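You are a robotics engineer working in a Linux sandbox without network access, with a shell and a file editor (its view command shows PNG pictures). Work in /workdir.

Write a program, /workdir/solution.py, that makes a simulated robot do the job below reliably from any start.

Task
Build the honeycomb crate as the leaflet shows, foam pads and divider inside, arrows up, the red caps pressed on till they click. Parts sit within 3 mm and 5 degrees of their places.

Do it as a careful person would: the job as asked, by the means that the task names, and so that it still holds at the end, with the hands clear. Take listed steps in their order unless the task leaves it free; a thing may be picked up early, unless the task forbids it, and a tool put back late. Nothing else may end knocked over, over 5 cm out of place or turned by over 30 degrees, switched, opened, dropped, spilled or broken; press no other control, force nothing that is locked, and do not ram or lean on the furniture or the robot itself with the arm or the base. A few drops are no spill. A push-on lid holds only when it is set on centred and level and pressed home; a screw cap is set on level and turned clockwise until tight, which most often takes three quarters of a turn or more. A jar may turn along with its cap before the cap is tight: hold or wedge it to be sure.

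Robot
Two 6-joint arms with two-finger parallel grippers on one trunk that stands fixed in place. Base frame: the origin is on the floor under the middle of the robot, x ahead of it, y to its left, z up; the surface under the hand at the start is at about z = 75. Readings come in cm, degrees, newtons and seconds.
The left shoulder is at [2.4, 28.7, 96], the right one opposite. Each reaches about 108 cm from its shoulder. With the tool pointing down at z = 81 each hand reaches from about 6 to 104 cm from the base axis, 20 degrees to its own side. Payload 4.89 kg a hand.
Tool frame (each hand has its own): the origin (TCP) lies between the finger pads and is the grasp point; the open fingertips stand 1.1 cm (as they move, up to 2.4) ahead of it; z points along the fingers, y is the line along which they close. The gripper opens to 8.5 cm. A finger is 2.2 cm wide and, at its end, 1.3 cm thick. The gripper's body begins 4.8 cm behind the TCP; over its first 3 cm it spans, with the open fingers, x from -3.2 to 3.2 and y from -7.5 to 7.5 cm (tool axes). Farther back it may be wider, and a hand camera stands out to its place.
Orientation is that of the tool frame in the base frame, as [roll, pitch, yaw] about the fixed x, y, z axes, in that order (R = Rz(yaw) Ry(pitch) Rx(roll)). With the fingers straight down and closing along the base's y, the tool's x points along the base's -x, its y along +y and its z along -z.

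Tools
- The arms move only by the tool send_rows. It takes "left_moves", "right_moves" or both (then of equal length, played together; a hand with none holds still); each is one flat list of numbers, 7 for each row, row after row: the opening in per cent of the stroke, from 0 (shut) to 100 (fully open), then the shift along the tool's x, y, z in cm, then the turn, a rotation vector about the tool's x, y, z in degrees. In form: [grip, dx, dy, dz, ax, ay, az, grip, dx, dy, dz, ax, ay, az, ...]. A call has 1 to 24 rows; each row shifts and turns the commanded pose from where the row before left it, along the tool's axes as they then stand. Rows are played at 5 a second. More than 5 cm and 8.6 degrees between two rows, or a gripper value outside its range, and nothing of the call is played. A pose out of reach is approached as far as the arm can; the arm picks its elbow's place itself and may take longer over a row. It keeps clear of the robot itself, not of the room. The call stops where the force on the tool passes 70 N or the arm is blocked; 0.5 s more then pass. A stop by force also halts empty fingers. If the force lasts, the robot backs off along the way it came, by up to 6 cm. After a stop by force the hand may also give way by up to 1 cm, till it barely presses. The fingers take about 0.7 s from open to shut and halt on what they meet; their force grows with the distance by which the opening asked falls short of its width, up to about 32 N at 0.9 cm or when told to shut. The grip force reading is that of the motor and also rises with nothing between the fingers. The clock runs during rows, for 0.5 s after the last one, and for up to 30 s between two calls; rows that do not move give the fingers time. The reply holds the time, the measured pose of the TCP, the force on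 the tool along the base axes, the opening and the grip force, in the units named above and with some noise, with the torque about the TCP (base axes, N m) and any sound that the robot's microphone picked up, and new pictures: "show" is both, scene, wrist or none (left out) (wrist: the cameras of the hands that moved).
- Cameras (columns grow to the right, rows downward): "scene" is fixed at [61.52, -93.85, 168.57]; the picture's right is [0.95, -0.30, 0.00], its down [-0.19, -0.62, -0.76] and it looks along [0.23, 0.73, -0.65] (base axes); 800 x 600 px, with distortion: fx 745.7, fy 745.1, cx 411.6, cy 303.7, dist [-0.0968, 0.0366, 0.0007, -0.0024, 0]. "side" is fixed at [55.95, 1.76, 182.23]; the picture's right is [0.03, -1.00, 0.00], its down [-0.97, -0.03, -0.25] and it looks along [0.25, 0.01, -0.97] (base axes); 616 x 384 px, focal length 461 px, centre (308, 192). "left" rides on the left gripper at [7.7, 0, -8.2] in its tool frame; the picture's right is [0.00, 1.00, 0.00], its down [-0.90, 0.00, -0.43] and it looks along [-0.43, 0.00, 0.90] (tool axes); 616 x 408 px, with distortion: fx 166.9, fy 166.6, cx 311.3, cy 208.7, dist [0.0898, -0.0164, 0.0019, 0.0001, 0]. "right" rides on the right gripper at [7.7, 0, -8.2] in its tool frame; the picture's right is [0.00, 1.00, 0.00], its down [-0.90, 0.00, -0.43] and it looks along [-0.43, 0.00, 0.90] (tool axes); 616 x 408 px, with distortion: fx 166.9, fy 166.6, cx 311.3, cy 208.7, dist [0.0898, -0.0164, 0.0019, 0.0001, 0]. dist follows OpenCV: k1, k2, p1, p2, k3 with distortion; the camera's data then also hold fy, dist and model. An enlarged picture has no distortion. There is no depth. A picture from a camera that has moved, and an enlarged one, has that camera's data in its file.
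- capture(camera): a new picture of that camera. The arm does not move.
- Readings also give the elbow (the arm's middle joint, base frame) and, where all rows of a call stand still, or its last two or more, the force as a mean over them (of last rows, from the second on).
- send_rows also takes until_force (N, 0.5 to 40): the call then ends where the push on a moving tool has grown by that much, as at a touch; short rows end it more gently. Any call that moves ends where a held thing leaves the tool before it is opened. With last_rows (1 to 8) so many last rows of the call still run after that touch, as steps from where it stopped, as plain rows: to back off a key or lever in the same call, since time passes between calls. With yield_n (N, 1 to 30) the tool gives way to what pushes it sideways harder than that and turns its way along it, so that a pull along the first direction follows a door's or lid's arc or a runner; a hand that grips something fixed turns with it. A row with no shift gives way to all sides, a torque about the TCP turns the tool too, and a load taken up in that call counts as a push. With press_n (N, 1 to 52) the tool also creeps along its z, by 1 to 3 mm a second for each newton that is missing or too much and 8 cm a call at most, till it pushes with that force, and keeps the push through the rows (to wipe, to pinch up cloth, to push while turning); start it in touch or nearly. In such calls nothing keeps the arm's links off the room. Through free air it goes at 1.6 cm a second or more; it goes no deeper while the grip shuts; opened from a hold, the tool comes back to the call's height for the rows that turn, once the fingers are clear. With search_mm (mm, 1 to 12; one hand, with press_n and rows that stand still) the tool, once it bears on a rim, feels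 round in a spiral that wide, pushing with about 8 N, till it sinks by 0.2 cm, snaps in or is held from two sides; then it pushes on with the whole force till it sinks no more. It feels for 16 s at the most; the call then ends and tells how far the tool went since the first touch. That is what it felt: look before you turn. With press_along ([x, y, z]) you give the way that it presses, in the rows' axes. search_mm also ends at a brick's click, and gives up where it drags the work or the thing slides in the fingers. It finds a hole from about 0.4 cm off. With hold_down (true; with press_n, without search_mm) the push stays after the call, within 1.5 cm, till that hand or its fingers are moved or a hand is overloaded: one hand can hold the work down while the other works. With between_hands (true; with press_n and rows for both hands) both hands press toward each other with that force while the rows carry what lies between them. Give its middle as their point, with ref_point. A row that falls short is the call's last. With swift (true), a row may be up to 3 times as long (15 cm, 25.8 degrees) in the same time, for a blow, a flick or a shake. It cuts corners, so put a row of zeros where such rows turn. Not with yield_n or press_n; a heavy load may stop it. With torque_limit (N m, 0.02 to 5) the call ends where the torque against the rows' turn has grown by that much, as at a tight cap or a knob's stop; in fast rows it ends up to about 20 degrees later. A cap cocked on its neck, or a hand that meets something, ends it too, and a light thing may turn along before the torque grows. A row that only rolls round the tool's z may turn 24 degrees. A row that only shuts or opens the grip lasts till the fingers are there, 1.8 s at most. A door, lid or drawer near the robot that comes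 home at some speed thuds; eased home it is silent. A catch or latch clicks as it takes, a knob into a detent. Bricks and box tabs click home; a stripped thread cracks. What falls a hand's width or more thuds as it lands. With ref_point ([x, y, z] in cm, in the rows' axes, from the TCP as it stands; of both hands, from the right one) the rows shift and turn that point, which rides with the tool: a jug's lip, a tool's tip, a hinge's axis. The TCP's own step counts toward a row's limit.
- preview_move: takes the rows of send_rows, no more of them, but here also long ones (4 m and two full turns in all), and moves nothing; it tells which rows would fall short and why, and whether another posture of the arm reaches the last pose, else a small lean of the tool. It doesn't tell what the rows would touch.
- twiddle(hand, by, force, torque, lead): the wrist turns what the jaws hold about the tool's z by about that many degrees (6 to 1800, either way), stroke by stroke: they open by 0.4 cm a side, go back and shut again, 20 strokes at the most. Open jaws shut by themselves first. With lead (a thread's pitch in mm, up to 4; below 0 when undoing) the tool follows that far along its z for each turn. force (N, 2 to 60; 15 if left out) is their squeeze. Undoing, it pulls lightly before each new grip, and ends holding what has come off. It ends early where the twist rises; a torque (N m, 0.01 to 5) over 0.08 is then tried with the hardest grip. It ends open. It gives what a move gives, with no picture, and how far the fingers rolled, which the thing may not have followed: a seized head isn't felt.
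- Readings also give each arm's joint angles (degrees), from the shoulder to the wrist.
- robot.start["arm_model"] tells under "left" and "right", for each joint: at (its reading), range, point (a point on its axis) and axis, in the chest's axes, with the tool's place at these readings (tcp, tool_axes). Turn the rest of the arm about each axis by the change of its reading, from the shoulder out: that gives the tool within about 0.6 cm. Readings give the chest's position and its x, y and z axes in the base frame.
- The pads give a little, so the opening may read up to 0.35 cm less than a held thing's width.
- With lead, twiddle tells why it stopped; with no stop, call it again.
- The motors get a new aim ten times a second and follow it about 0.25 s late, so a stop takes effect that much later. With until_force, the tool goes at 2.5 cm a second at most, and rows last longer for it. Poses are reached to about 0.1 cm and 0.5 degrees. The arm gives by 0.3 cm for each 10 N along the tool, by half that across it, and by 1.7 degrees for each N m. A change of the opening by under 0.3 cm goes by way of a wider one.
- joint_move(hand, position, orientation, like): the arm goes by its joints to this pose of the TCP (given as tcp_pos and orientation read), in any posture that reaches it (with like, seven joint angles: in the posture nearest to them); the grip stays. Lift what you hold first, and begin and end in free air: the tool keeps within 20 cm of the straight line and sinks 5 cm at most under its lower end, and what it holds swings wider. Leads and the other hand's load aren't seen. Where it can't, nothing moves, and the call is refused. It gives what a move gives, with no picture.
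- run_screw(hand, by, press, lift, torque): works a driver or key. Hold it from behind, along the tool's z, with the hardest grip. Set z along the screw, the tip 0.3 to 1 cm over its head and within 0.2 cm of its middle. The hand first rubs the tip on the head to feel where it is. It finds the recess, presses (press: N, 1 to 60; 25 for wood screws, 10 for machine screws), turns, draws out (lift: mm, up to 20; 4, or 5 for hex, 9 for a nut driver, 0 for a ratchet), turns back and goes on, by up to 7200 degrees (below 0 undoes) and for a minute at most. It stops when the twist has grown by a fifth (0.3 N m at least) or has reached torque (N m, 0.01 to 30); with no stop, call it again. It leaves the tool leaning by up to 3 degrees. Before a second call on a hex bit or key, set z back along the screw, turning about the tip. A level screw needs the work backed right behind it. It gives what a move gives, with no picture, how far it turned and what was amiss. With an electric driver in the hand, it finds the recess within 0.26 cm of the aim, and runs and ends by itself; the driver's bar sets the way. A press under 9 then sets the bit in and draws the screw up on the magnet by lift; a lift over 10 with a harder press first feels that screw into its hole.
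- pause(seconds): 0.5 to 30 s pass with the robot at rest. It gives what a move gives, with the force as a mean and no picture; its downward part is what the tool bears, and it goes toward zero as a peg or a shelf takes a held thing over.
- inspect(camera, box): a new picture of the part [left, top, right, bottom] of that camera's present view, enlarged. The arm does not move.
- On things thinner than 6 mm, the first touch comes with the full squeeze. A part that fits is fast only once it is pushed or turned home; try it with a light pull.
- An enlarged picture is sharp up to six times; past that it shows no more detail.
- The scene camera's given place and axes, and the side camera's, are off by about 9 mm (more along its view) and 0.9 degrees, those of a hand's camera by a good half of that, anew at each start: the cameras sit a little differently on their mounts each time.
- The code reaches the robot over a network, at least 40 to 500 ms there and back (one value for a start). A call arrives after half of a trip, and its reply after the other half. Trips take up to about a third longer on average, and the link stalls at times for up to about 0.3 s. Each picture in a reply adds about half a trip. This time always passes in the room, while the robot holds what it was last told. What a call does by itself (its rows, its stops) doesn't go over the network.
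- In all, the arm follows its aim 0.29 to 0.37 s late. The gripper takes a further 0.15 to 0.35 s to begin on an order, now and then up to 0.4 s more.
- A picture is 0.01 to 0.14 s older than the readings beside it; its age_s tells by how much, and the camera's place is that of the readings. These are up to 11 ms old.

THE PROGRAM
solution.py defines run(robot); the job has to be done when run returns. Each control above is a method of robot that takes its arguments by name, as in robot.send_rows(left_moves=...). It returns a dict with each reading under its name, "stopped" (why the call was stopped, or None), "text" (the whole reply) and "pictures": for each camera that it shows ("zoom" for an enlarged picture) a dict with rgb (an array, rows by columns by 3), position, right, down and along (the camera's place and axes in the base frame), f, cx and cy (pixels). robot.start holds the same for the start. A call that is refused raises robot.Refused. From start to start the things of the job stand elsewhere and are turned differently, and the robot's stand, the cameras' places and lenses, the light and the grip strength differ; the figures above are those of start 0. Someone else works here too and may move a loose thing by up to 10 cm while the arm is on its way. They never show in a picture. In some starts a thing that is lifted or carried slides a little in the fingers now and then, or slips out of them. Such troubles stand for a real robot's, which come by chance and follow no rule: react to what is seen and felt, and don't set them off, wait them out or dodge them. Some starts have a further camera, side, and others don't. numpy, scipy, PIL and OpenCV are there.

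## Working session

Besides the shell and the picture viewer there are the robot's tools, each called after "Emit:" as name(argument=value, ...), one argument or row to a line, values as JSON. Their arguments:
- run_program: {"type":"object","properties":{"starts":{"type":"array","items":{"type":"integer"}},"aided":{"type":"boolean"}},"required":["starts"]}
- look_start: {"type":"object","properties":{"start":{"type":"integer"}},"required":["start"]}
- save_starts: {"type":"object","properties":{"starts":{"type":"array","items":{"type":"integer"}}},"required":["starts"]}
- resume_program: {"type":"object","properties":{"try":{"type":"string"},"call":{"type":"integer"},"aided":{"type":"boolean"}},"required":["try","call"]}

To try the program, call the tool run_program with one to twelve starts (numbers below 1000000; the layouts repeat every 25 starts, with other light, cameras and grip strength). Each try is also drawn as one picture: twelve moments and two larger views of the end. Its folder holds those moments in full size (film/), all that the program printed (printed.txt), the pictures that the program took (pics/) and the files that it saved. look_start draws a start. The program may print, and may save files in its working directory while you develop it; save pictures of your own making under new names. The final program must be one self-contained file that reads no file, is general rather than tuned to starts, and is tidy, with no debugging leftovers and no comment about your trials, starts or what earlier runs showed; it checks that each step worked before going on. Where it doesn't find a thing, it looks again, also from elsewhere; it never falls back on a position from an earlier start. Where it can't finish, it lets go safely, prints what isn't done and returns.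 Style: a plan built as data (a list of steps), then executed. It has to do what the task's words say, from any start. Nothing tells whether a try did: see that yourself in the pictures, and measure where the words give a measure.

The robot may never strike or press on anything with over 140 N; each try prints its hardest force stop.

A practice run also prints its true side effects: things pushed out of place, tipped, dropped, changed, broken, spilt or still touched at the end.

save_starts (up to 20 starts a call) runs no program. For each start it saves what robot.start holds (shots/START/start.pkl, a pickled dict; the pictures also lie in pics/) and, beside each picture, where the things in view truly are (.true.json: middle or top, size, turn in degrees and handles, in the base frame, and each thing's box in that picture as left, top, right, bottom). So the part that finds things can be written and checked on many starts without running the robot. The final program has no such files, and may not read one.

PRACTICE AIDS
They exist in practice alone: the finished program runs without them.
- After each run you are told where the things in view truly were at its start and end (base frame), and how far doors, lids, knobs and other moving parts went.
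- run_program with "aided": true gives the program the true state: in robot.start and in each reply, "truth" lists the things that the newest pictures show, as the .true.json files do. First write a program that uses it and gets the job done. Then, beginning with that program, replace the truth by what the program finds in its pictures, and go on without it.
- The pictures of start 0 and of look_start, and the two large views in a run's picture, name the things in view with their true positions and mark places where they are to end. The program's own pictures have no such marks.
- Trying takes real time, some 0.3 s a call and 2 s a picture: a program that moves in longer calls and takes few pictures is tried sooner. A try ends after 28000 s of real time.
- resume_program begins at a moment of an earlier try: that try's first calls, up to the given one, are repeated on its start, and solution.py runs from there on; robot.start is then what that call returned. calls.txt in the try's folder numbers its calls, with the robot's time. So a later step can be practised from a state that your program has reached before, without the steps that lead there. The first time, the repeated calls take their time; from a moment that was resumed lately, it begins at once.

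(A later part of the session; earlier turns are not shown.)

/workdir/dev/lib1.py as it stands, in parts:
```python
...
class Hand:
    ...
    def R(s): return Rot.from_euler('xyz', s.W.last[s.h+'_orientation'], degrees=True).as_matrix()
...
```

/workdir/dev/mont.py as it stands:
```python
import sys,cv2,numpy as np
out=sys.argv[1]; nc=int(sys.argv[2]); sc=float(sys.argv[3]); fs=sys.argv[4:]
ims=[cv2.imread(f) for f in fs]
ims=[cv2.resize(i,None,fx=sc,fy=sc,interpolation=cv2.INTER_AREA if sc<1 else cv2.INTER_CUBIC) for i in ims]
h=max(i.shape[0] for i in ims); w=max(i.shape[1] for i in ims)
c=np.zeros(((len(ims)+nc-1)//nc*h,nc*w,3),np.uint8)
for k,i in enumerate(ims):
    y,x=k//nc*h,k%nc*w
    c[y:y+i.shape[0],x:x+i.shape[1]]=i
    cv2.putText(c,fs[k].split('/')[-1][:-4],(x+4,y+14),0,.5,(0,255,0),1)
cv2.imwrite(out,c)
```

View /tmp/m1.png

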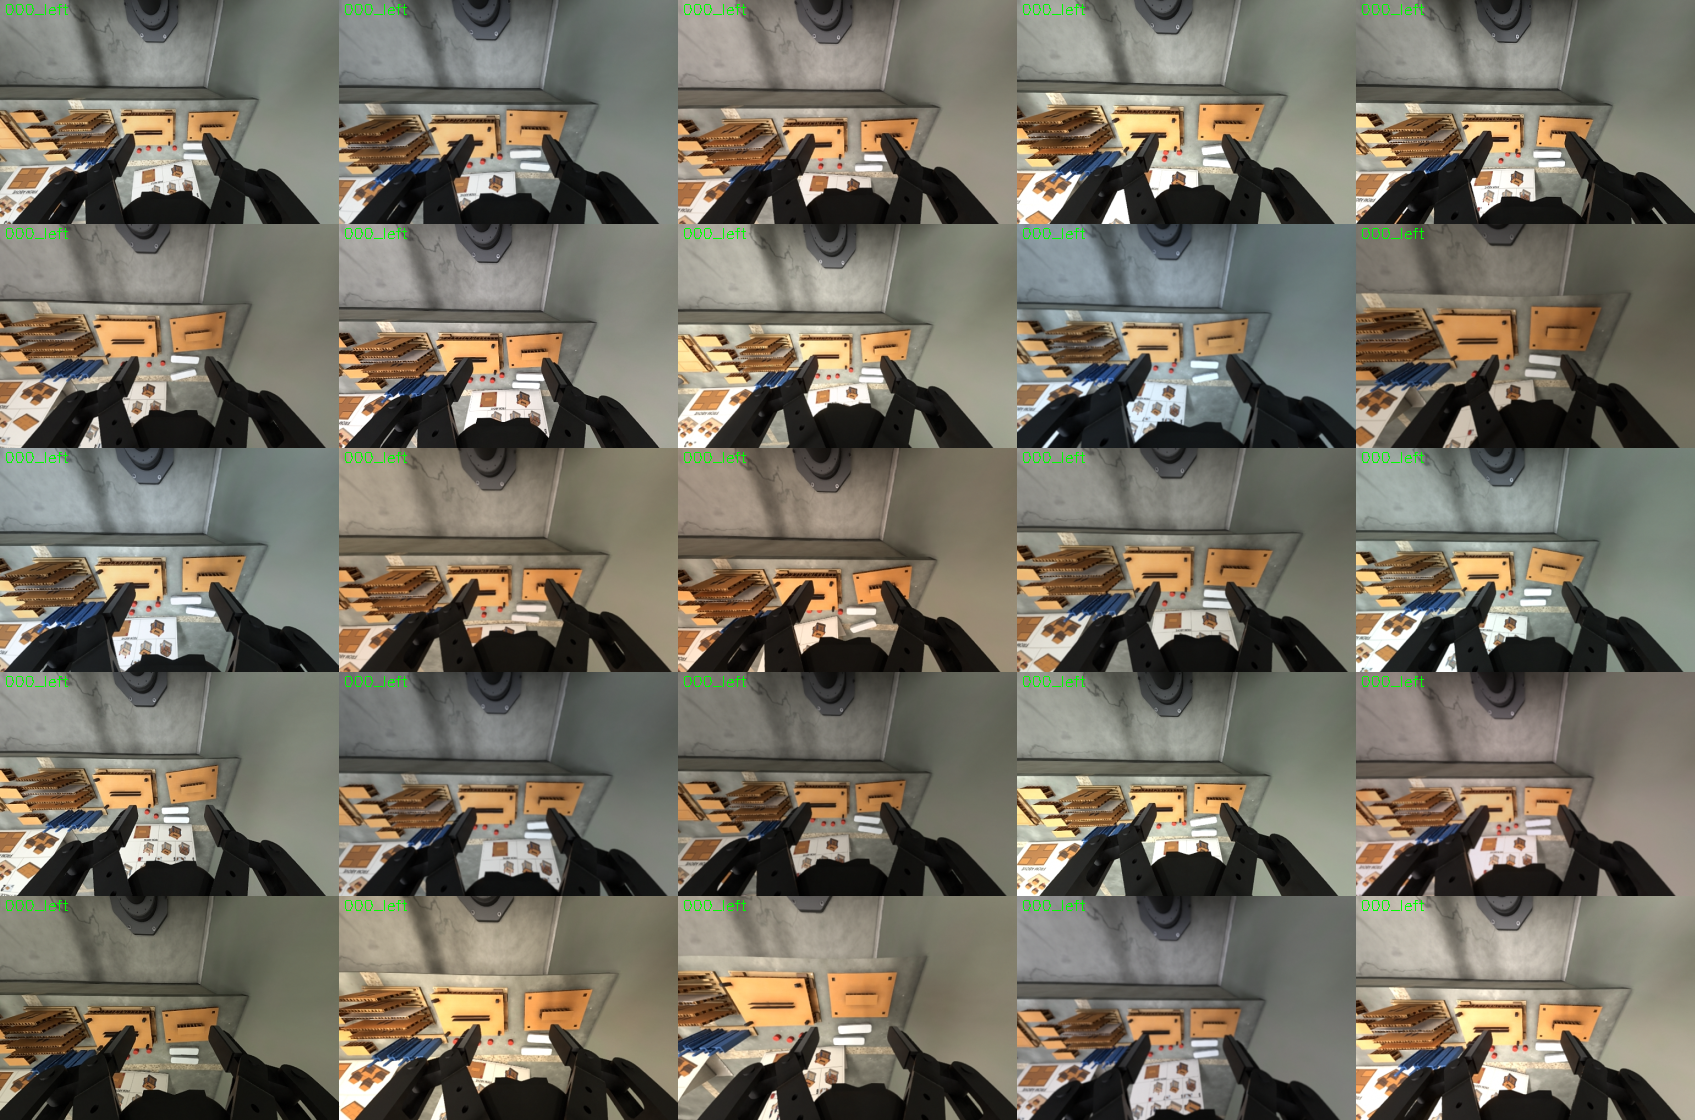

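View /tmp/m2.png

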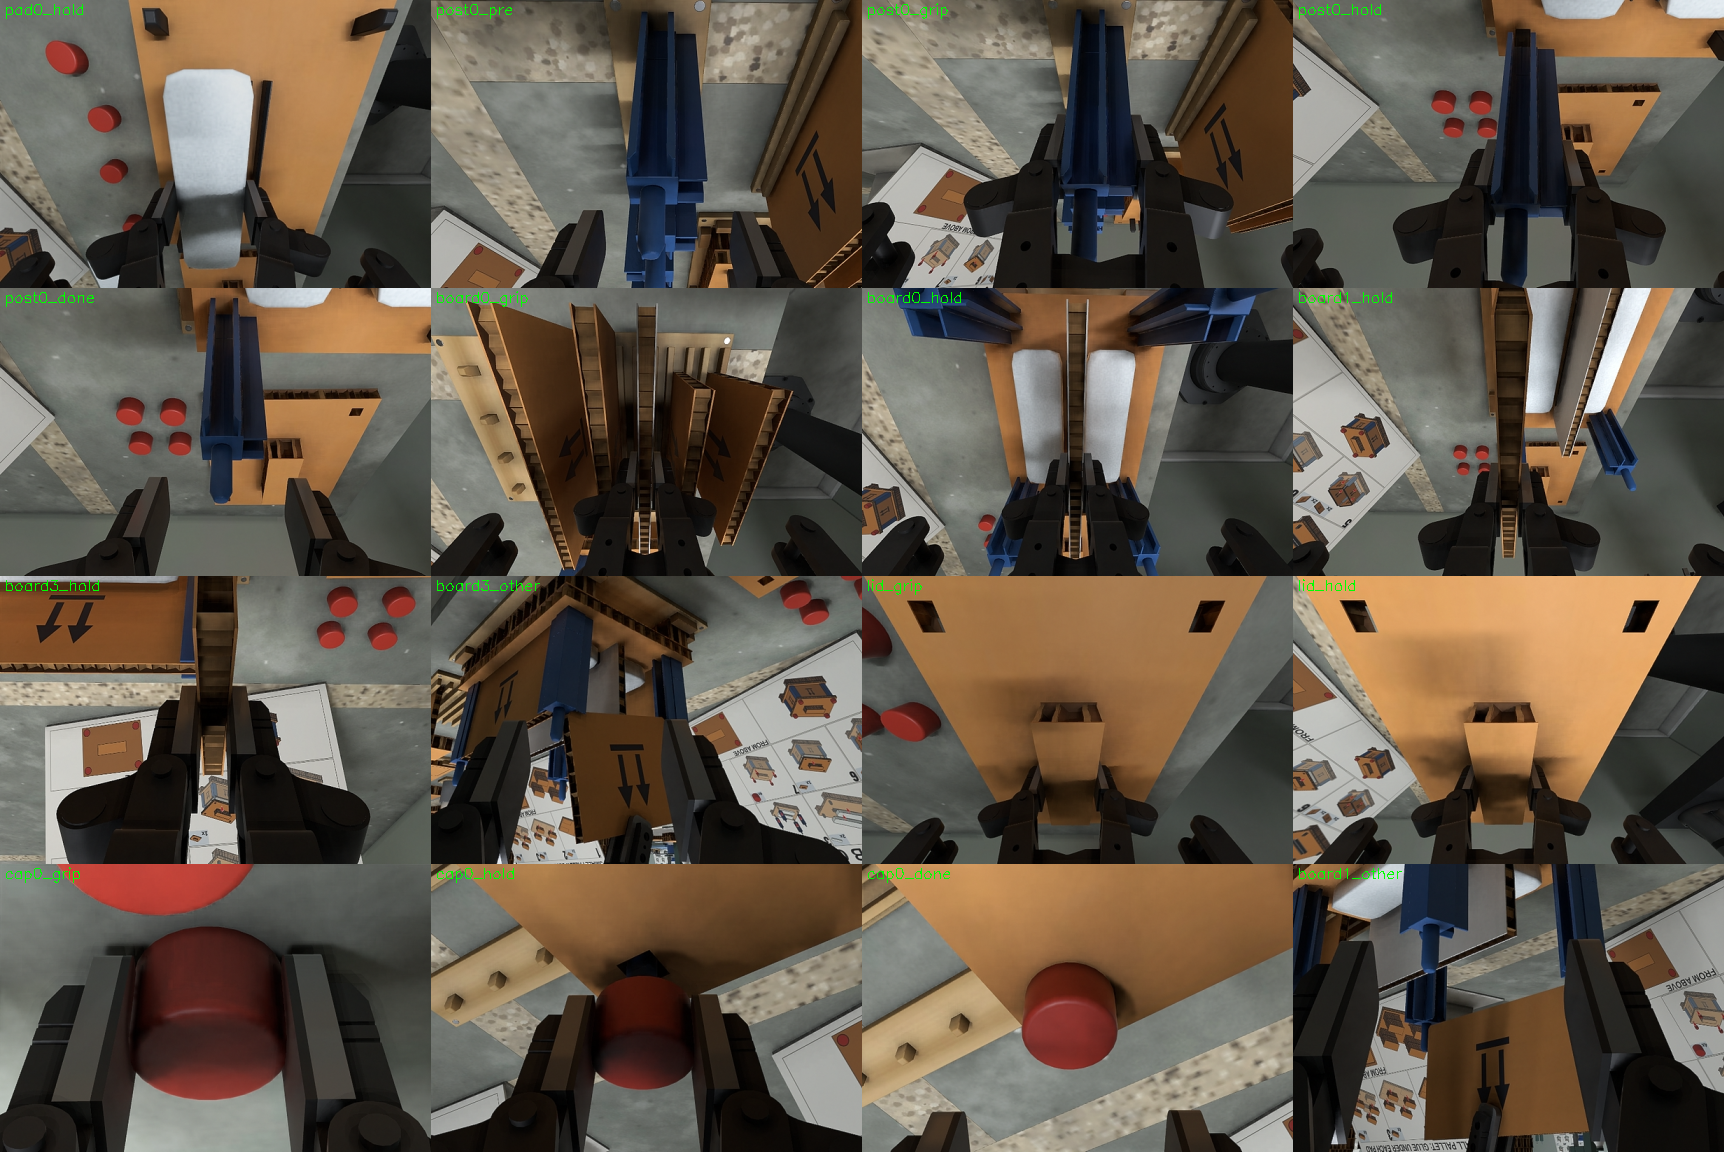

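```bash
cd /workdir; cat > /tmp/a.py <<'E'
import pickle,numpy as np
from scipy.spatial.transform import Rotation as Rot
np.set_printoptions(precision=3,suppress=True,linewidth=200)
for s in range(25):
    d=pickle.load(open(f'shots/{s}/start.pkl','rb'))
    o=[]
    for h in ('left','right'):
        p=d['pictures'][h]; R=Rot.from_euler('xyz',d[h+'_orientation'],degrees=True).as_matrix(); t=np.array(d[h+'_tcp_pos'])
        o+=[R.T@(np.array(p['position'])-t), R.T@np.array(p['along']), p['f'],p['cx'],p['cy'],p['rgb'].shape[:2]]
    print(s,*o[:6], '|',*o[6:8], list(d['pictures']), d['chest position'])
print({k:v for k,v in p.items() if k!='rgb'})
print(d.keys())
E
python3 /tmp/a.py
```

```text
0 [ 7.59 -0.01 -8.08] [-0.43  -0.001  0.903] 166.9 311.3 208.7 (408, 616) | [ 7.636 -0.049 -8.173] [-0.429  0.001  0.903] ['scene', 'right', 'left', 'side'] [0.01, -0.01, 95.98]
1 [ 7.78 -0.08 -8.05] [-0.43  -0.001  0.902] 166.9 311.3 208.7 (408, 616) | [ 7.73  0.02 -8.15] [-0.43  -0.001  0.903] ['scene', 'right', 'left', 'side'] [-0.01, -0.0, 96.0]
2 [ 7.58 -0.01 -8.07] [-0.43   0.001  0.903] 166.9 311.3 208.7 (408, 616) | [ 7.67 -0.03 -8.17] [-0.43   0.001  0.903] ['scene', 'right', 'left', 'side'] [-0.0, 0.0, 96.02]
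3 [ 7.59  0.11 -8.06] [-0.43   0.     0.903] 166.9 311.3 208.7 (408, 616) | [ 7.63 -0.01 -8.17] [-0.43   0.001  0.903] ['scene', 'right', 'left', 'side'] [-0.02, -0.0, 95.99]
4 [ 7.81  0.07 -8.02] [-0.43   0.002  0.903] 166.9 311.3 208.7 (408, 616) | [ 7.66   0.074 -8.18 ] [-0.43   0.001  0.903] ['scene', 'right', 'left', 'side'] [-0.01, -0.02, 95.99]
5 [ 7.75  0.08 -8.05] [-0.431  0.     0.902] 166.9 311.3 208.7 (408, 616) | [ 7.69  0.03 -8.16] [-0.431  0.     0.902] ['scene', 'right', 'left', 'side'] [0.0, -0.01, 96.0]
6 [ 7.62  0.11 -8.05] [-0.428  0.001  0.904] 166.9 311.3 208.7 (408, 616) | [ 7.656  0.006 -8.163] [-0.427  0.001  0.904] ['scene', 'right', 'left', 'side'] [0.0, 0.01, 96.0]
7 [ 7.67  0.09 -8.04] [-0.432  0.001  0.902] 166.9 311.3 208.7 (408, 616) | [ 7.63  0.02 -8.17] [-0.432  0.001  0.902] ['scene', 'right', 'left', 'side'] [0.0, 0.0, 95.99]
8 [ 7.65  0.02 -8.  ] [-0.428  0.001  0.904] 166.9 311.3 208.7 (408, 616) | [ 7.68 -0.04 -8.16] [-0.428  0.     0.903] ['scene', 'right', 'left', 'side'] [0.01, 0.01, 96.01]
9 [ 7.41  0.05 -7.79] [-0.43  -0.     0.903] 166.9 311.3 208.7 (408, 616) | [ 7.64  -0.014 -8.18 ] [-0.43   0.     0.903] ['scene', 'right', 'left', 'side'] [-0.0, -0.01, 96.01]
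10 [ 7.61 -0.15 -8.04] [-0.431 -0.     0.902] 166.9 311.3 208.7 (408, 616) | [ 7.74 -0.06 -8.17] [-0.431 -0.     0.902] ['scene', 'right', 'left', 'side'] [-0.01, 0.0, 95.98]
11 [ 7.79 -0.11 -8.05] [-0.431 -0.001  0.902] 166.9 311.3 208.7 (408, 616) | [ 7.736  0.012 -8.144] [-0.43   0.     0.903] ['scene', 'right', 'left', 'side'] [0.01, -0.0, 96.01]
12 [ 7.72  0.18 -8.04] [-0.431 -0.001  0.902] 166.9 311.3 208.7 (408, 616) | [ 7.64  0.04 -8.17] [-0.431 -0.001  0.902] ['scene', 'right', 'left', 'side'] [0.0, -0.0, 96.01]
13 [ 7.61 -0.13 -8.02] [-0.431  0.     0.902] 166.9 311.3 208.7 (408, 616) | [ 7.716 -0.006 -8.174] [-0.43  -0.     0.903] ['scene', 'right', 'left', 'side'] [0.03, -0.01, 96.0]
14 [ 7.58  0.12 -8.03] [-0.43  -0.001  0.903] 166.9 311.3 208.7 (408, 616) | [ 7.62 -0.01 -8.16] [-0.43  -0.001  0.903] ['scene', 'right', 'left', 'side'] [0.0, 0.01, 95.99]
15 [ 7.79 -0.04 -8.06] [-0.431 -0.001  0.902] 166.9 311.3 208.7 (408, 616) | [ 7.74  0.01 -8.16] [-0.431 -0.001  0.902] ['scene', 'right', 'left', 'side'] [0.0, -0.02, 95.99]
16 [ 7.76 -0.11 -8.06] [-0.43  -0.001  0.903] 166.9 311.3 208.7 (408, 616) | [ 7.72 -0.02 -8.15] [-0.43  -0.001  0.903] ['scene', 'right', 'left', 'side'] [0.0, -0.01, 96.01]
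17 [ 7.74 -0.05 -8.06] [-0.432 -0.001  0.902] 166.9 311.3 208.7 (408, 616) | [ 7.73  0.02 -8.15] [-0.431 -0.001  0.902] ['scene', 'right', 'left', 'side'] [-0.01, -0.01, 96.0]
18 [ 7.56 -0.11 -8.03] [-0.429 -0.     0.903] 166.9 311.3 208.7 (408, 616) | [ 7.71 -0.07 -8.18] [-0.429  0.     0.903] ['scene', 'right', 'left', 'side'] [-0.0, 0.01, 96.01]
19 [ 7.67 -0.17 -8.04] [-0.43  -0.001  0.903] 166.9 311.3 208.7 (408, 616) | [ 7.746 -0.029 -8.183] [-0.43  -0.     0.903] ['scene', 'right', 'left', 'side'] [0.01, 0.0, 96.01]
20 [ 7.98 -0.06 -7.88] [-0.432 -0.002  0.902] 166.9 311.3 208.7 (408, 616) | [ 7.68 -0.04 -8.13] [-0.432 -0.002  0.902] ['scene', 'right', 'left', 'side'] [-0.01, -0.0, 96.02]
21 [ 7.88 -0.03 -7.91] [-0.431 -0.001  0.902] 166.9 311.3 208.7 (408, 616) | [ 7.69 -0.03 -8.18] [-0.431 -0.001  0.902] ['scene', 'right', 'left', 'side'] [0.0, 0.01, 95.99]
22 [ 7.64  0.18 -8.06] [-0.431 -0.     0.902] 166.9 311.3 208.7 (408, 616) | [ 7.63  0.   -8.19] [-0.431 -0.     0.903] ['scene', 'right', 'left', 'side'] [0.02, -0.0, 95.99]
23 [ 7.82 -0.07 -8.02] [-0.429  0.     0.903] 166.9 311.3 208.7 (408, 616) | [ 7.73 -0.01 -8.17] [-0.429  0.     0.903] ['scene', 'right', 'left', 'side'] [-0.0, -0.0, 95.99]
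24 [ 7.63 -0.11 -8.06] [-0.43   0.     0.903] 166.9 311.3 208.7 (408, 616) | [ 7.72 -0.01 -8.16] [-0.43   0.001  0.903] ['scene', 'right', 'left', 'side'] [0.01, -0.01, 96.01]
{'position': array([ 53.05, -23.81, 119.75]), 'right': array([0.001, 1.   , 0.001]), 'down': array([ 0.903, -0.001,  0.43 ]), 'along': array([ 0.43 ,  0.001, -0.903]), 'f': 166.9, 'cx': 311.3, 'cy': 208.7, 'fy': 166.6, 'dist': array([ 0.09 , -0.016,  0.002,  0.   ,  0.   ]), 'model': 'radial', 'age_s': 0.04}
dict_keys(['stopped', 'text', 'clock', 'left_tcp_pos', 'left_orientation', 'left_ft_force', 'left_moment', 'left_width', 'left_gripper_force', 'left_joint angles', 'left_elbow', 'right_tcp_pos', 'right_orientation', 'right_ft_force', 'right_moment', 'right_width', 'right_gripper_force', 'right_joint angles', 'right_elbow', 'chest position', 'chest axes', 'pictures', 'arm_model'])
```

```bash
cd /workdir; for s in 2 4 5; do grep -n -B3 -A6 "left the tool" runs/011_start$s/printed.txt | cut -c1-220; echo ----; done; head -c 1500 runs/011_start2/calls.txt
```

```text
69-short wall 3 width 1.02 [ 0.03 -0.05 -0.02] [-0.4  0.5 -0.1] [0.01 0.   0.02]
70-CHK up short wall 331.0 w 1.02 (array([ 0.02,  0.02, -0.03]), 0)
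71-   # 250 heard: thud
72:   # 250 stopped in row 10 (right hand): the held thing left the tool; the commanded pose is now the measured one
73-CHK there short wall 336.9 w 0.0 (array([ -7.21, -39.17, -14.65]), 22)
74- corner [-0.32 -0.    9.95] [-0.4 -0.5  0.8] [ 0.03 -0.03  0.01]
75- side [0.07 0.05 9.96] [0.2 0.3 0.4] [0.01 0.02 0.01]
76- both [ 0.2  -0.06  8.9 ] [-0.7  0.   0.9] [0.04 0.   0.03]
77- level [-0.01  0.01  8.48] [-0.2  0.5  0.7] [-0.01 -0.01  0.  ]
78- in [-0.1   0.02  5.96] [-0.1  0.2  0. ] [ 0.01 -0.04  0.  ]
----
37- home [-0.01  0.17  0.47] [-0.5  0.3  0.7] [-0.02  0.08 -0.02]
38-post 3 width 3.07 [ 0.02 -0.04  0.05] [0.3 0.9 1.5] [ 0.04  0.04 -0.01]
39-CHK up corner post 204.7 w 3.07 (array([0.05, 0.02, 0.02]), 0)
40:   # 179 stopped in row 8 (right hand): the held thing left the tool; the commanded pose is now the measured one
41-CHK there corner post 211.6 w 0.02 (array([13.23,  0.16, -2.71]), 0)
42- in [-0.09 -0.04  1.79] [-0.5  0.4 -0.2] [0.   0.01 0.01]
43- home [ 0.12 -0.08 -0.44] [ 1.1  0.2 -0.3] [0.   0.02 0.02]
44-white divider 0 width 0.99 [0.04 0.   0.04] [-0.4 -0.3  3.9] [0.03 0.03 0.01]
45-CHK up white divider 231.2 w 0.99 (array([ 0.07, -0.04, -0.03]), 0)
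46-CHK there white divider 236.5 w 0.99 (array([ 0.06, -0.02, -0.05]), 0)
----
1-pad width 4.79 [ 0.5 -1.   0.1]
2-CHK up foam pad 11.6 w 4.79 (array([-0.01, -0.02,  0.07]), 0)
3:   # 11 stopped in row 7 (left hand): the held thing left the tool; the commanded pose is now the measured one
4-CHK there foam pad 16.8 w 0.0 (array([ 8.54, 23.36, -6.28]), 0)
5- placed [-0.07 -0.16  0.37] [0.  0.2 0.2]
6-pad width 4.91 [-1.3  0.6 10.6]
7-CHK up foam pad 31.3 w 4.91 (array([-0.05,  0.02,  0.04]), 1)
8-CHK there foam pad 34.8 w 4.91 (array([-0.06, -0.04,  0.03]), 0)
9- placed [0.05 0.01 0.44] [ 1.  -0.5  0.5]
----
1 1.4 s send_rows
2 1.6 s capture
3 5.4 s send_rows
4 6.8 s send_rows
5 7.8 s send_rows
6 8.8 s send_rows
7 9.7 s send_rows
8 9.9 s capture
9 10.9 s send_rows
10 13.2 s send_rows
11 14.5 s send_rows
12 14.7 s capture
13 17.4 s send_rows
14 18.3 s send_rows
15 19.3 s send_rows
16 19.5 s capture
17 20.6 s send_rows
18 22.4 s send_rows
19 23.8 s send_rows
20 23.9 s capture
21 27.0 s send_rows
22 28.4 s send_rows
23 29.3 s send_rows
24 30.3 s send_rows
25 31.3 s send_rows
26 31.4 s capture
27 32.5 s send_rows
28 34.5 s send_rows
29 35.9 s send_rows
30 36.0 s capture
31 38.9 s send_rows
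32 39.9 s send_rows
33 40.8 s send_rows
34 41.8 s send_rows
35 42.8 s send_rows
36 43.0 s capture
37 44.1 s send_rows
38 45.5 s send_rows
39 46.9 s send_rows
40 47.0 s capture
41 50.9 s send_rows
42 52.1 s send_rows
43 53.0 s send_rows
44 53.2 s capture
45 54.3 s send_rows
46 55.8 s send_rows
47 58.6 s send_rows
48 58.8 s capture
49 60.2 s send_rows
50 61.6 s send_rows
51 62.9 s send_rows
52 66.2 s send_rows
53 68.2 s send_rows
54 69.2 s send_rows
55 70.2 s send_rows
56 70.3 s capture
57 71.4 s send_rows
58 73.6 s send_rows
59 76.8 s send_rows
60 76.9 s capture
61 78.5 s send_rows
62 79.9 s send_rows
63 81.3 s send_rows
64 84.5 s send_rows
65 86.6 s send_rows
66 87.5 s send_rows
67 87.7 s capture
68 88.8 s send_rows
69 90.3 s send_rows
70 93.3 s send_rows
71 93.5 s capture
72 94.7 s send_rows
73 96.3 s send_rows
74 97.6 s send_rows
75 100.6 s send_rows
76 101.8 s send_rows
77 102.7 s send_rows
78 1
```

```bash
cd /workdir; python3 dev/mont.py /tmp/m2.png 3 1.0 runs/007_start0/{post_a,post_b,post_c,rack_a,pad_a,lid_hole}.png runs/010_start0/{board1_hold,post2_hold,board0_other}.png
cat > /tmp/a.py <<'E'
import pickle,numpy as np,json
d=pickle.load(open('shots/0/start.pkl','rb'))
m=d['arm_model']['left']
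for k,v in m.items(): print(k,np.round(v,2).tolist())
for s in range(25):
    import glob
    T={}
    for f in glob.glob(f'shots/{s}/pics/*.true.json'):
        for t in json.load(open(f))['things']: T[(t['name'],tuple(t['centre']))]=t
    print(s,[(t['centre'][:2],t['yaw']) for t in T.values() if t['name']=='foam pad'])
print(set(k[0] for k in T))
E
python3 /tmp/a.py
```

```text
at [15.21, 5.72, 0.0, 87.39, 93.13, 89.99, 15.22]
range [[-170.0, 170.0], [-95.0, 112.0], [0.0, 0.0], [2.0, 164.0], [-66.0, 273.0], [-170.0, 170.0], [-175.0, 175.0]]
point [[6.0, 42.0, 0.0], [2.38, 28.68, 0.0], [2.38, 28.68, 0.0], [9.9, 40.21, 42.29], [47.67, 29.94, 40.16], [44.34, 17.69, 40.16], [53.99, 15.06, 30.17]]
axis [[0.0, 0.0, -1.0], [0.26, 0.96, 0.0], [0.0, 0.0, 0.0], [0.26, 0.96, 0.0], [-0.26, -0.96, 0.0], [0.96, -0.26, 0.0], [-0.0, 0.0, 1.0]]Traceback (most recent call last):
  File "/tmp/a.py", line 4, in <module>
    for k,v in m.items(): print(k,np.round(v,2).tolist())
                                  ~~~~~~~~^^^^^
    return _wrapfunc(a, 'round', decimals=decimals, out=out)
    return _wrapit(obj, method, *args, **kwds)
    result = getattr(arr, method)(*args, **kwds)
numpy._core._exceptions._UFuncOutputCastingError: Cannot cast ufunc 'multiply' output from dtype('float64') to dtype('bool') with casting rule 'same_kind'
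```

View /tmp/m2.png

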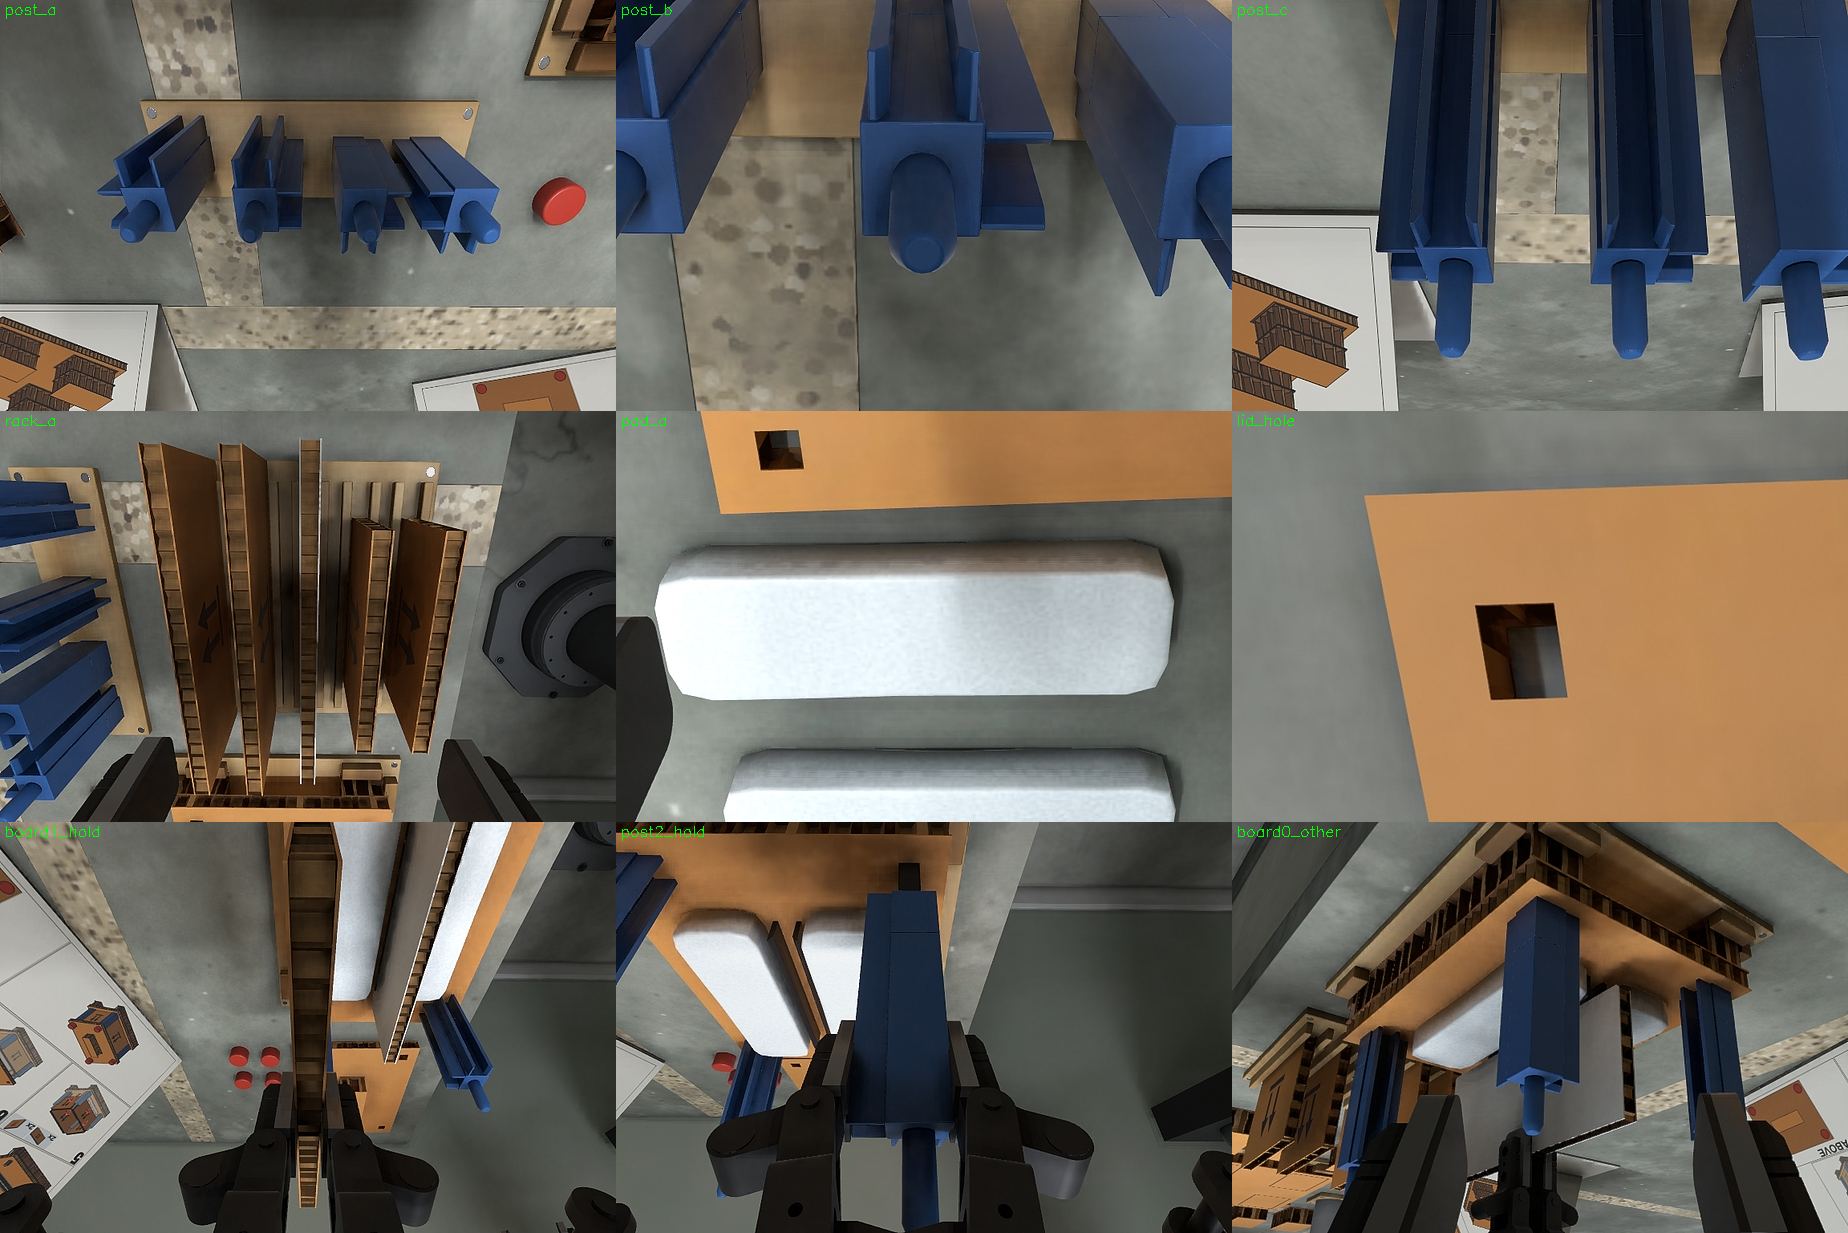

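```bash
cd /workdir; cat > /tmp/a.py <<'E'
import pickle,numpy as np,json
d=pickle.load(open('shots/0/start.pkl','rb'))
for h in ('left','right'):
  m=d['arm_model'][h]
  for k,v in m.items():
    if h=='right' or k not in('at','range','point','axis'): print(h,k,v)
for s in range(25):
    import glob
    T={}
    for f in glob.glob(f'shots/{s}/pics/*.true.json'):
        for t in json.load(open(f))['things']: T[(t['name'],tuple(t['centre']))]=t
    print(s,[(*t['centre'][:2],int(t['yaw'])) for t in T.values() if t['name']=='foam pad'],[tuple(t['centre'][:2]) for t in T.values() if t['name']=='corner cap'])
print(set(k[0] for k in T))
E
python3 /tmp/a.py; grep -h "joints allow" -r runs/011_start0/printed.txt | head -2
```

```text
left slides [False, False, False, False, False, False, False]
left tcp [54.0, 15.05, 15.96]
left tool_axes [[-1.0, -0.0002, -0.0003], [-0.0002, 1.0, -0.0003], [0.0003, -0.0003, -1.0]]
right at [-7.52, 13.01, 0.0, 85.75, 98.83, 90.14, -7.55]
right range [[-170.0, 170.0], [-95.0, 112.0], [0.0, 0.0], [2.0, 164.0], [-66.0, 273.0], [-170.0, 170.0], [-175.0, 175.0]]
right point [[6.0, -42.0, 0.0], [7.81, -28.32, 0.0], [7.81, -28.32, 0.0], [15.58, -42.56, 41.41], [53.99, -47.63, 35.44], [55.65, -35.04, 35.44], [65.57, -36.37, 25.45]]
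right axis [[0.0, 0.0, 1.0], [0.1309, 0.9914, 0.0], [0.0, 0.0, 0.0], [0.1309, 0.9914, 0.0], [-0.1309, -0.9914, 0.0], [-0.9914, 0.1309, -0.0013], [0.0009, -0.0027, -1.0]]
right slides [False, False, False, False, False, False, False]
right tcp [65.58, -36.41, 11.25]
right tool_axes [[-1.0, -0.0005, -0.0009], [-0.0005, 1.0, -0.0027], [0.0009, -0.0027, -1.0]]
0 [(89.0, 31.0, -90), (97.9, 31.8, -91)] [(91.2, 17.8), (91.8, 8.1), (91.0, 1.1), (93.0, -4.8)]
1 [(86.3, 30.6, -86), (95.5, 36.4, -96)] [(89.2, 17.2), (92.6, 7.7), (95.2, 0.3), (91.9, -7.3)]
2 [(88.8, 35.3, -92), (97.1, 30.4, -87)] [(96.3, 13.4), (96.1, 2.3), (89.5, 3.1), (91.1, -8.4)]
3 [(87.2, 35.3, -78), (97.1, 36.6, -93)] [(90.4, 15.6), (95.2, 7.3), (90.1, 8.5), (92.3, -1.1)]
4 [(89.7, 31.7, -89), (97.5, 35.0, -85)] [(96.1, 3.9), (91.1, 14.7), (90.2, 8.5), (89.6, -8.5)]
5 [(88.9, 31.3, -94), (100.7, 31.1, -71)] [(92.2, 18.6), (93.2, 10.5), (89.7, 1.3), (92.7, -4.1)]
6 [(90.6, 33.1, -90), (97.0, 31.0, -90)] [(90.1, 17.0), (94.0, 11.4), (92.6, 5.8), (93.5, -1.3)]
7 [(90.1, 32.3, -93), (97.0, 31.0, -90)] [(89.5, 17.5), (94.8, 8.5), (95.7, 2.6), (94.4, -4.5)]
8 [(88.8, 30.4, -92), (99.1, 31.7, -74)] [(89.7, 12.7), (94.6, 10.5), (92.4, 1.3), (89.6, -5.9)]
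9 [(87.8, 31.2, -98), (96.5, 29.1, -96)] [(92.8, 12.0), (90.0, 6.0), (95.5, 0.8), (96.6, -4.6)]
10 [(88.7, 28.0, -87), (97.0, 36.5, -100)] [(92.2, 13.0), (95.6, 7.7), (91.6, 0.3), (97.9, -1.9)]
11 [(90.3, 28.9, -89), (98.8, 26.1, -96)] [(96.5, 2.1), (92.1, 11.6), (90.5, 2.5), (89.4, -5.9)]
12 [(89.9, 28.5, -89), (102.8, 30.4, -62)] [(91.4, 17.0), (89.8, 5.7), (89.9, 0.3), (90.7, -8.6)]
13 [(89.2, 31.7, -94), (96.4, 31.5, -92)] [(96.8, 2.5), (91.4, 12.6), (89.9, 7.2), (93.9, -6.7)]
14 [(89.2, 31.0, -89), (97.5, 28.5, -88)] [(90.5, 14.8), (92.7, 9.8), (90.1, 2.6), (96.1, 0.4)]
15 [(89.3, 28.2, -87), (96.6, 29.1, -91)] [(94.3, 16.3), (90.8, 11.2), (90.0, -0.6), (96.8, -0.3)]
16 [(88.8, 32.0, -83), (97.0, 31.0, -90)] [(90.1, 12.0), (95.9, 5.9), (91.6, -0.5), (91.3, -6.3)]
17 [(89.2, 28.9, -97), (97.8, 31.8, -100)] [(92.0, 14.1), (93.8, 7.5), (93.4, 1.6), (90.1, -4.8)]
18 [(87.9, 28.0, -77), (97.7, 28.9, -86)] [(89.8, 16.3), (90.1, 10.1), (92.3, 0.5), (89.9, -5.7)]
19 [(89.5, 31.0, -82), (97.7, 31.9, -89)] [(92.8, 16.8), (95.5, 11.1), (93.3, 5.6), (98.7, 5.0)]
20 [(90.7, 32.6, -90), (97.8, 33.4, -93)] [(90.8, 13.3), (91.3, 6.2), (95.3, 0.5), (92.6, -7.9)]
21 [(89.7, 35.8, -94), (98.2, 33.2, -89)] [(92.7, 19.4), (92.4, 8.9), (92.7, 2.6), (91.3, -7.9)]
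22 [(89.5, 33.9, -87), (97.0, 31.0, -90)] [(91.0, 13.8), (93.6, 7.8), (95.7, 1.7), (94.2, -4.1)]
23 [(86.8, 30.4, -87), (95.9, 32.0, -79)] [(89.8, 16.2), (91.3, 9.3), (91.6, 3.3), (97.0, -4.0)]
24 [(89.0, 31.0, -90), (97.0, 36.3, -80)] [(91.0, 17.6), (96.4, 0.5), (91.4, 12.1), (91.2, -0.1)]
{'short wall', 'corner post', 'long wall', 'foam pad', 'corner cap', 'crate lid', 'white divider'}
```

```bash
cd /workdir; python3 dev/mont.py /tmp/m2.png 3 0.8 runs/005_start0/leaf{0,1,2,3,4,5,6,7,8}.png
```

```text
(no output)
```

View /tmp/m2.png

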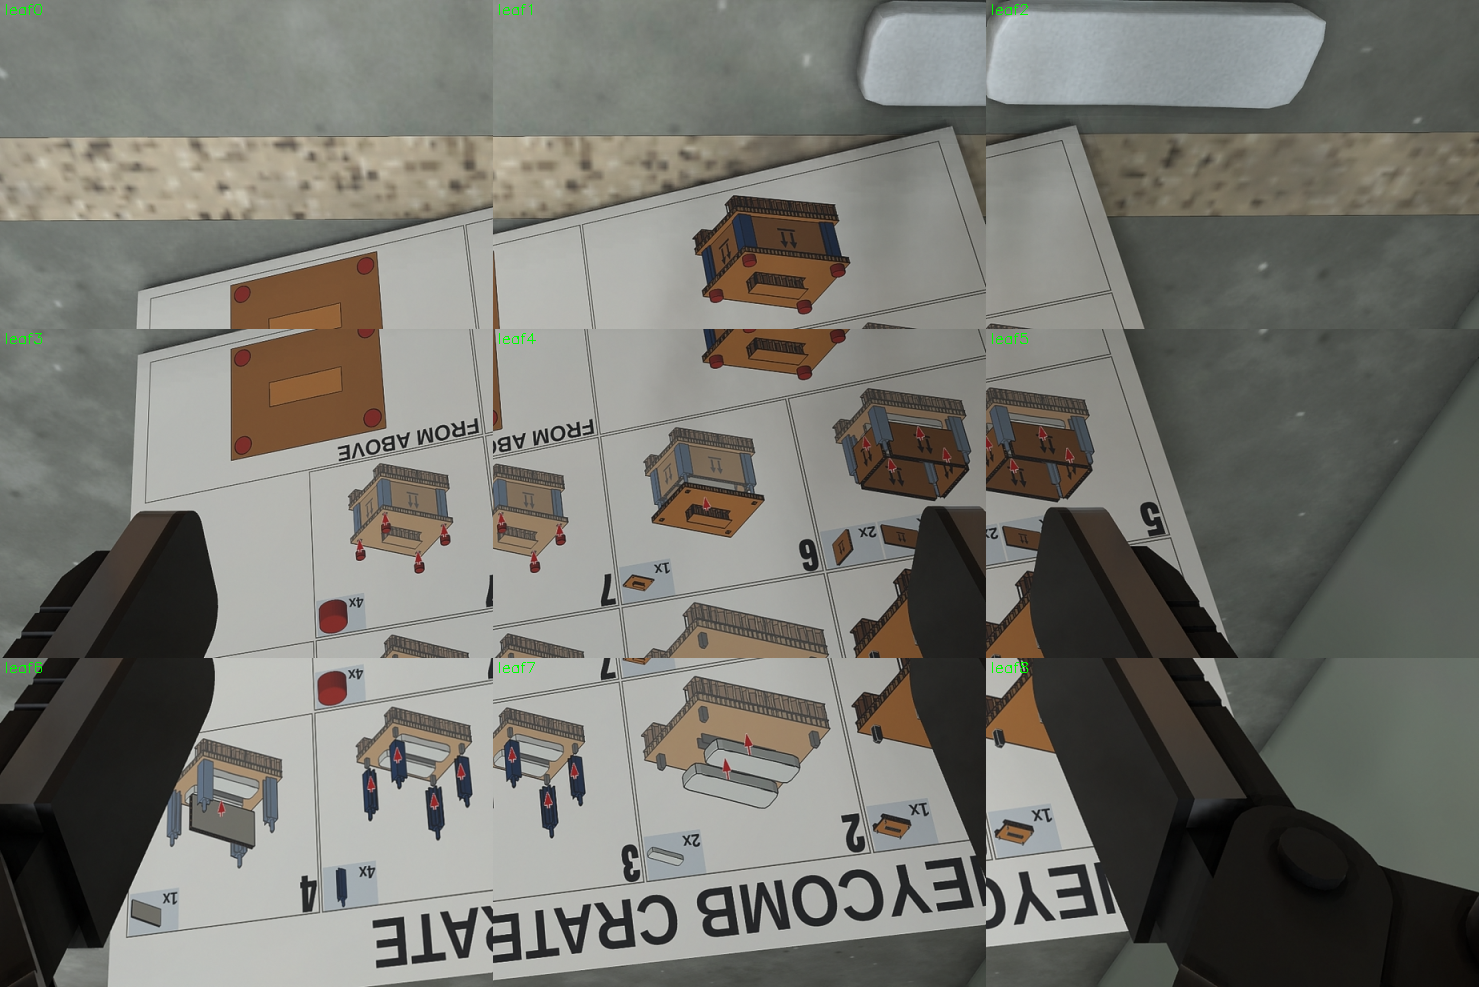

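```bash
cd /workdir; cat > /tmp/a.py <<'E'
import cv2,numpy as np
im=cv2.imread('runs/005_start0/leaf7.png')
c=im[10:200,175:435]
c=cv2.resize(c,None,fx=6,fy=6,interpolation=cv2.INTER_CUBIC)
cv2.imwrite('/tmp/m2.png',c)
E
python3 /tmp/a.py
```

```text
(no output)
```

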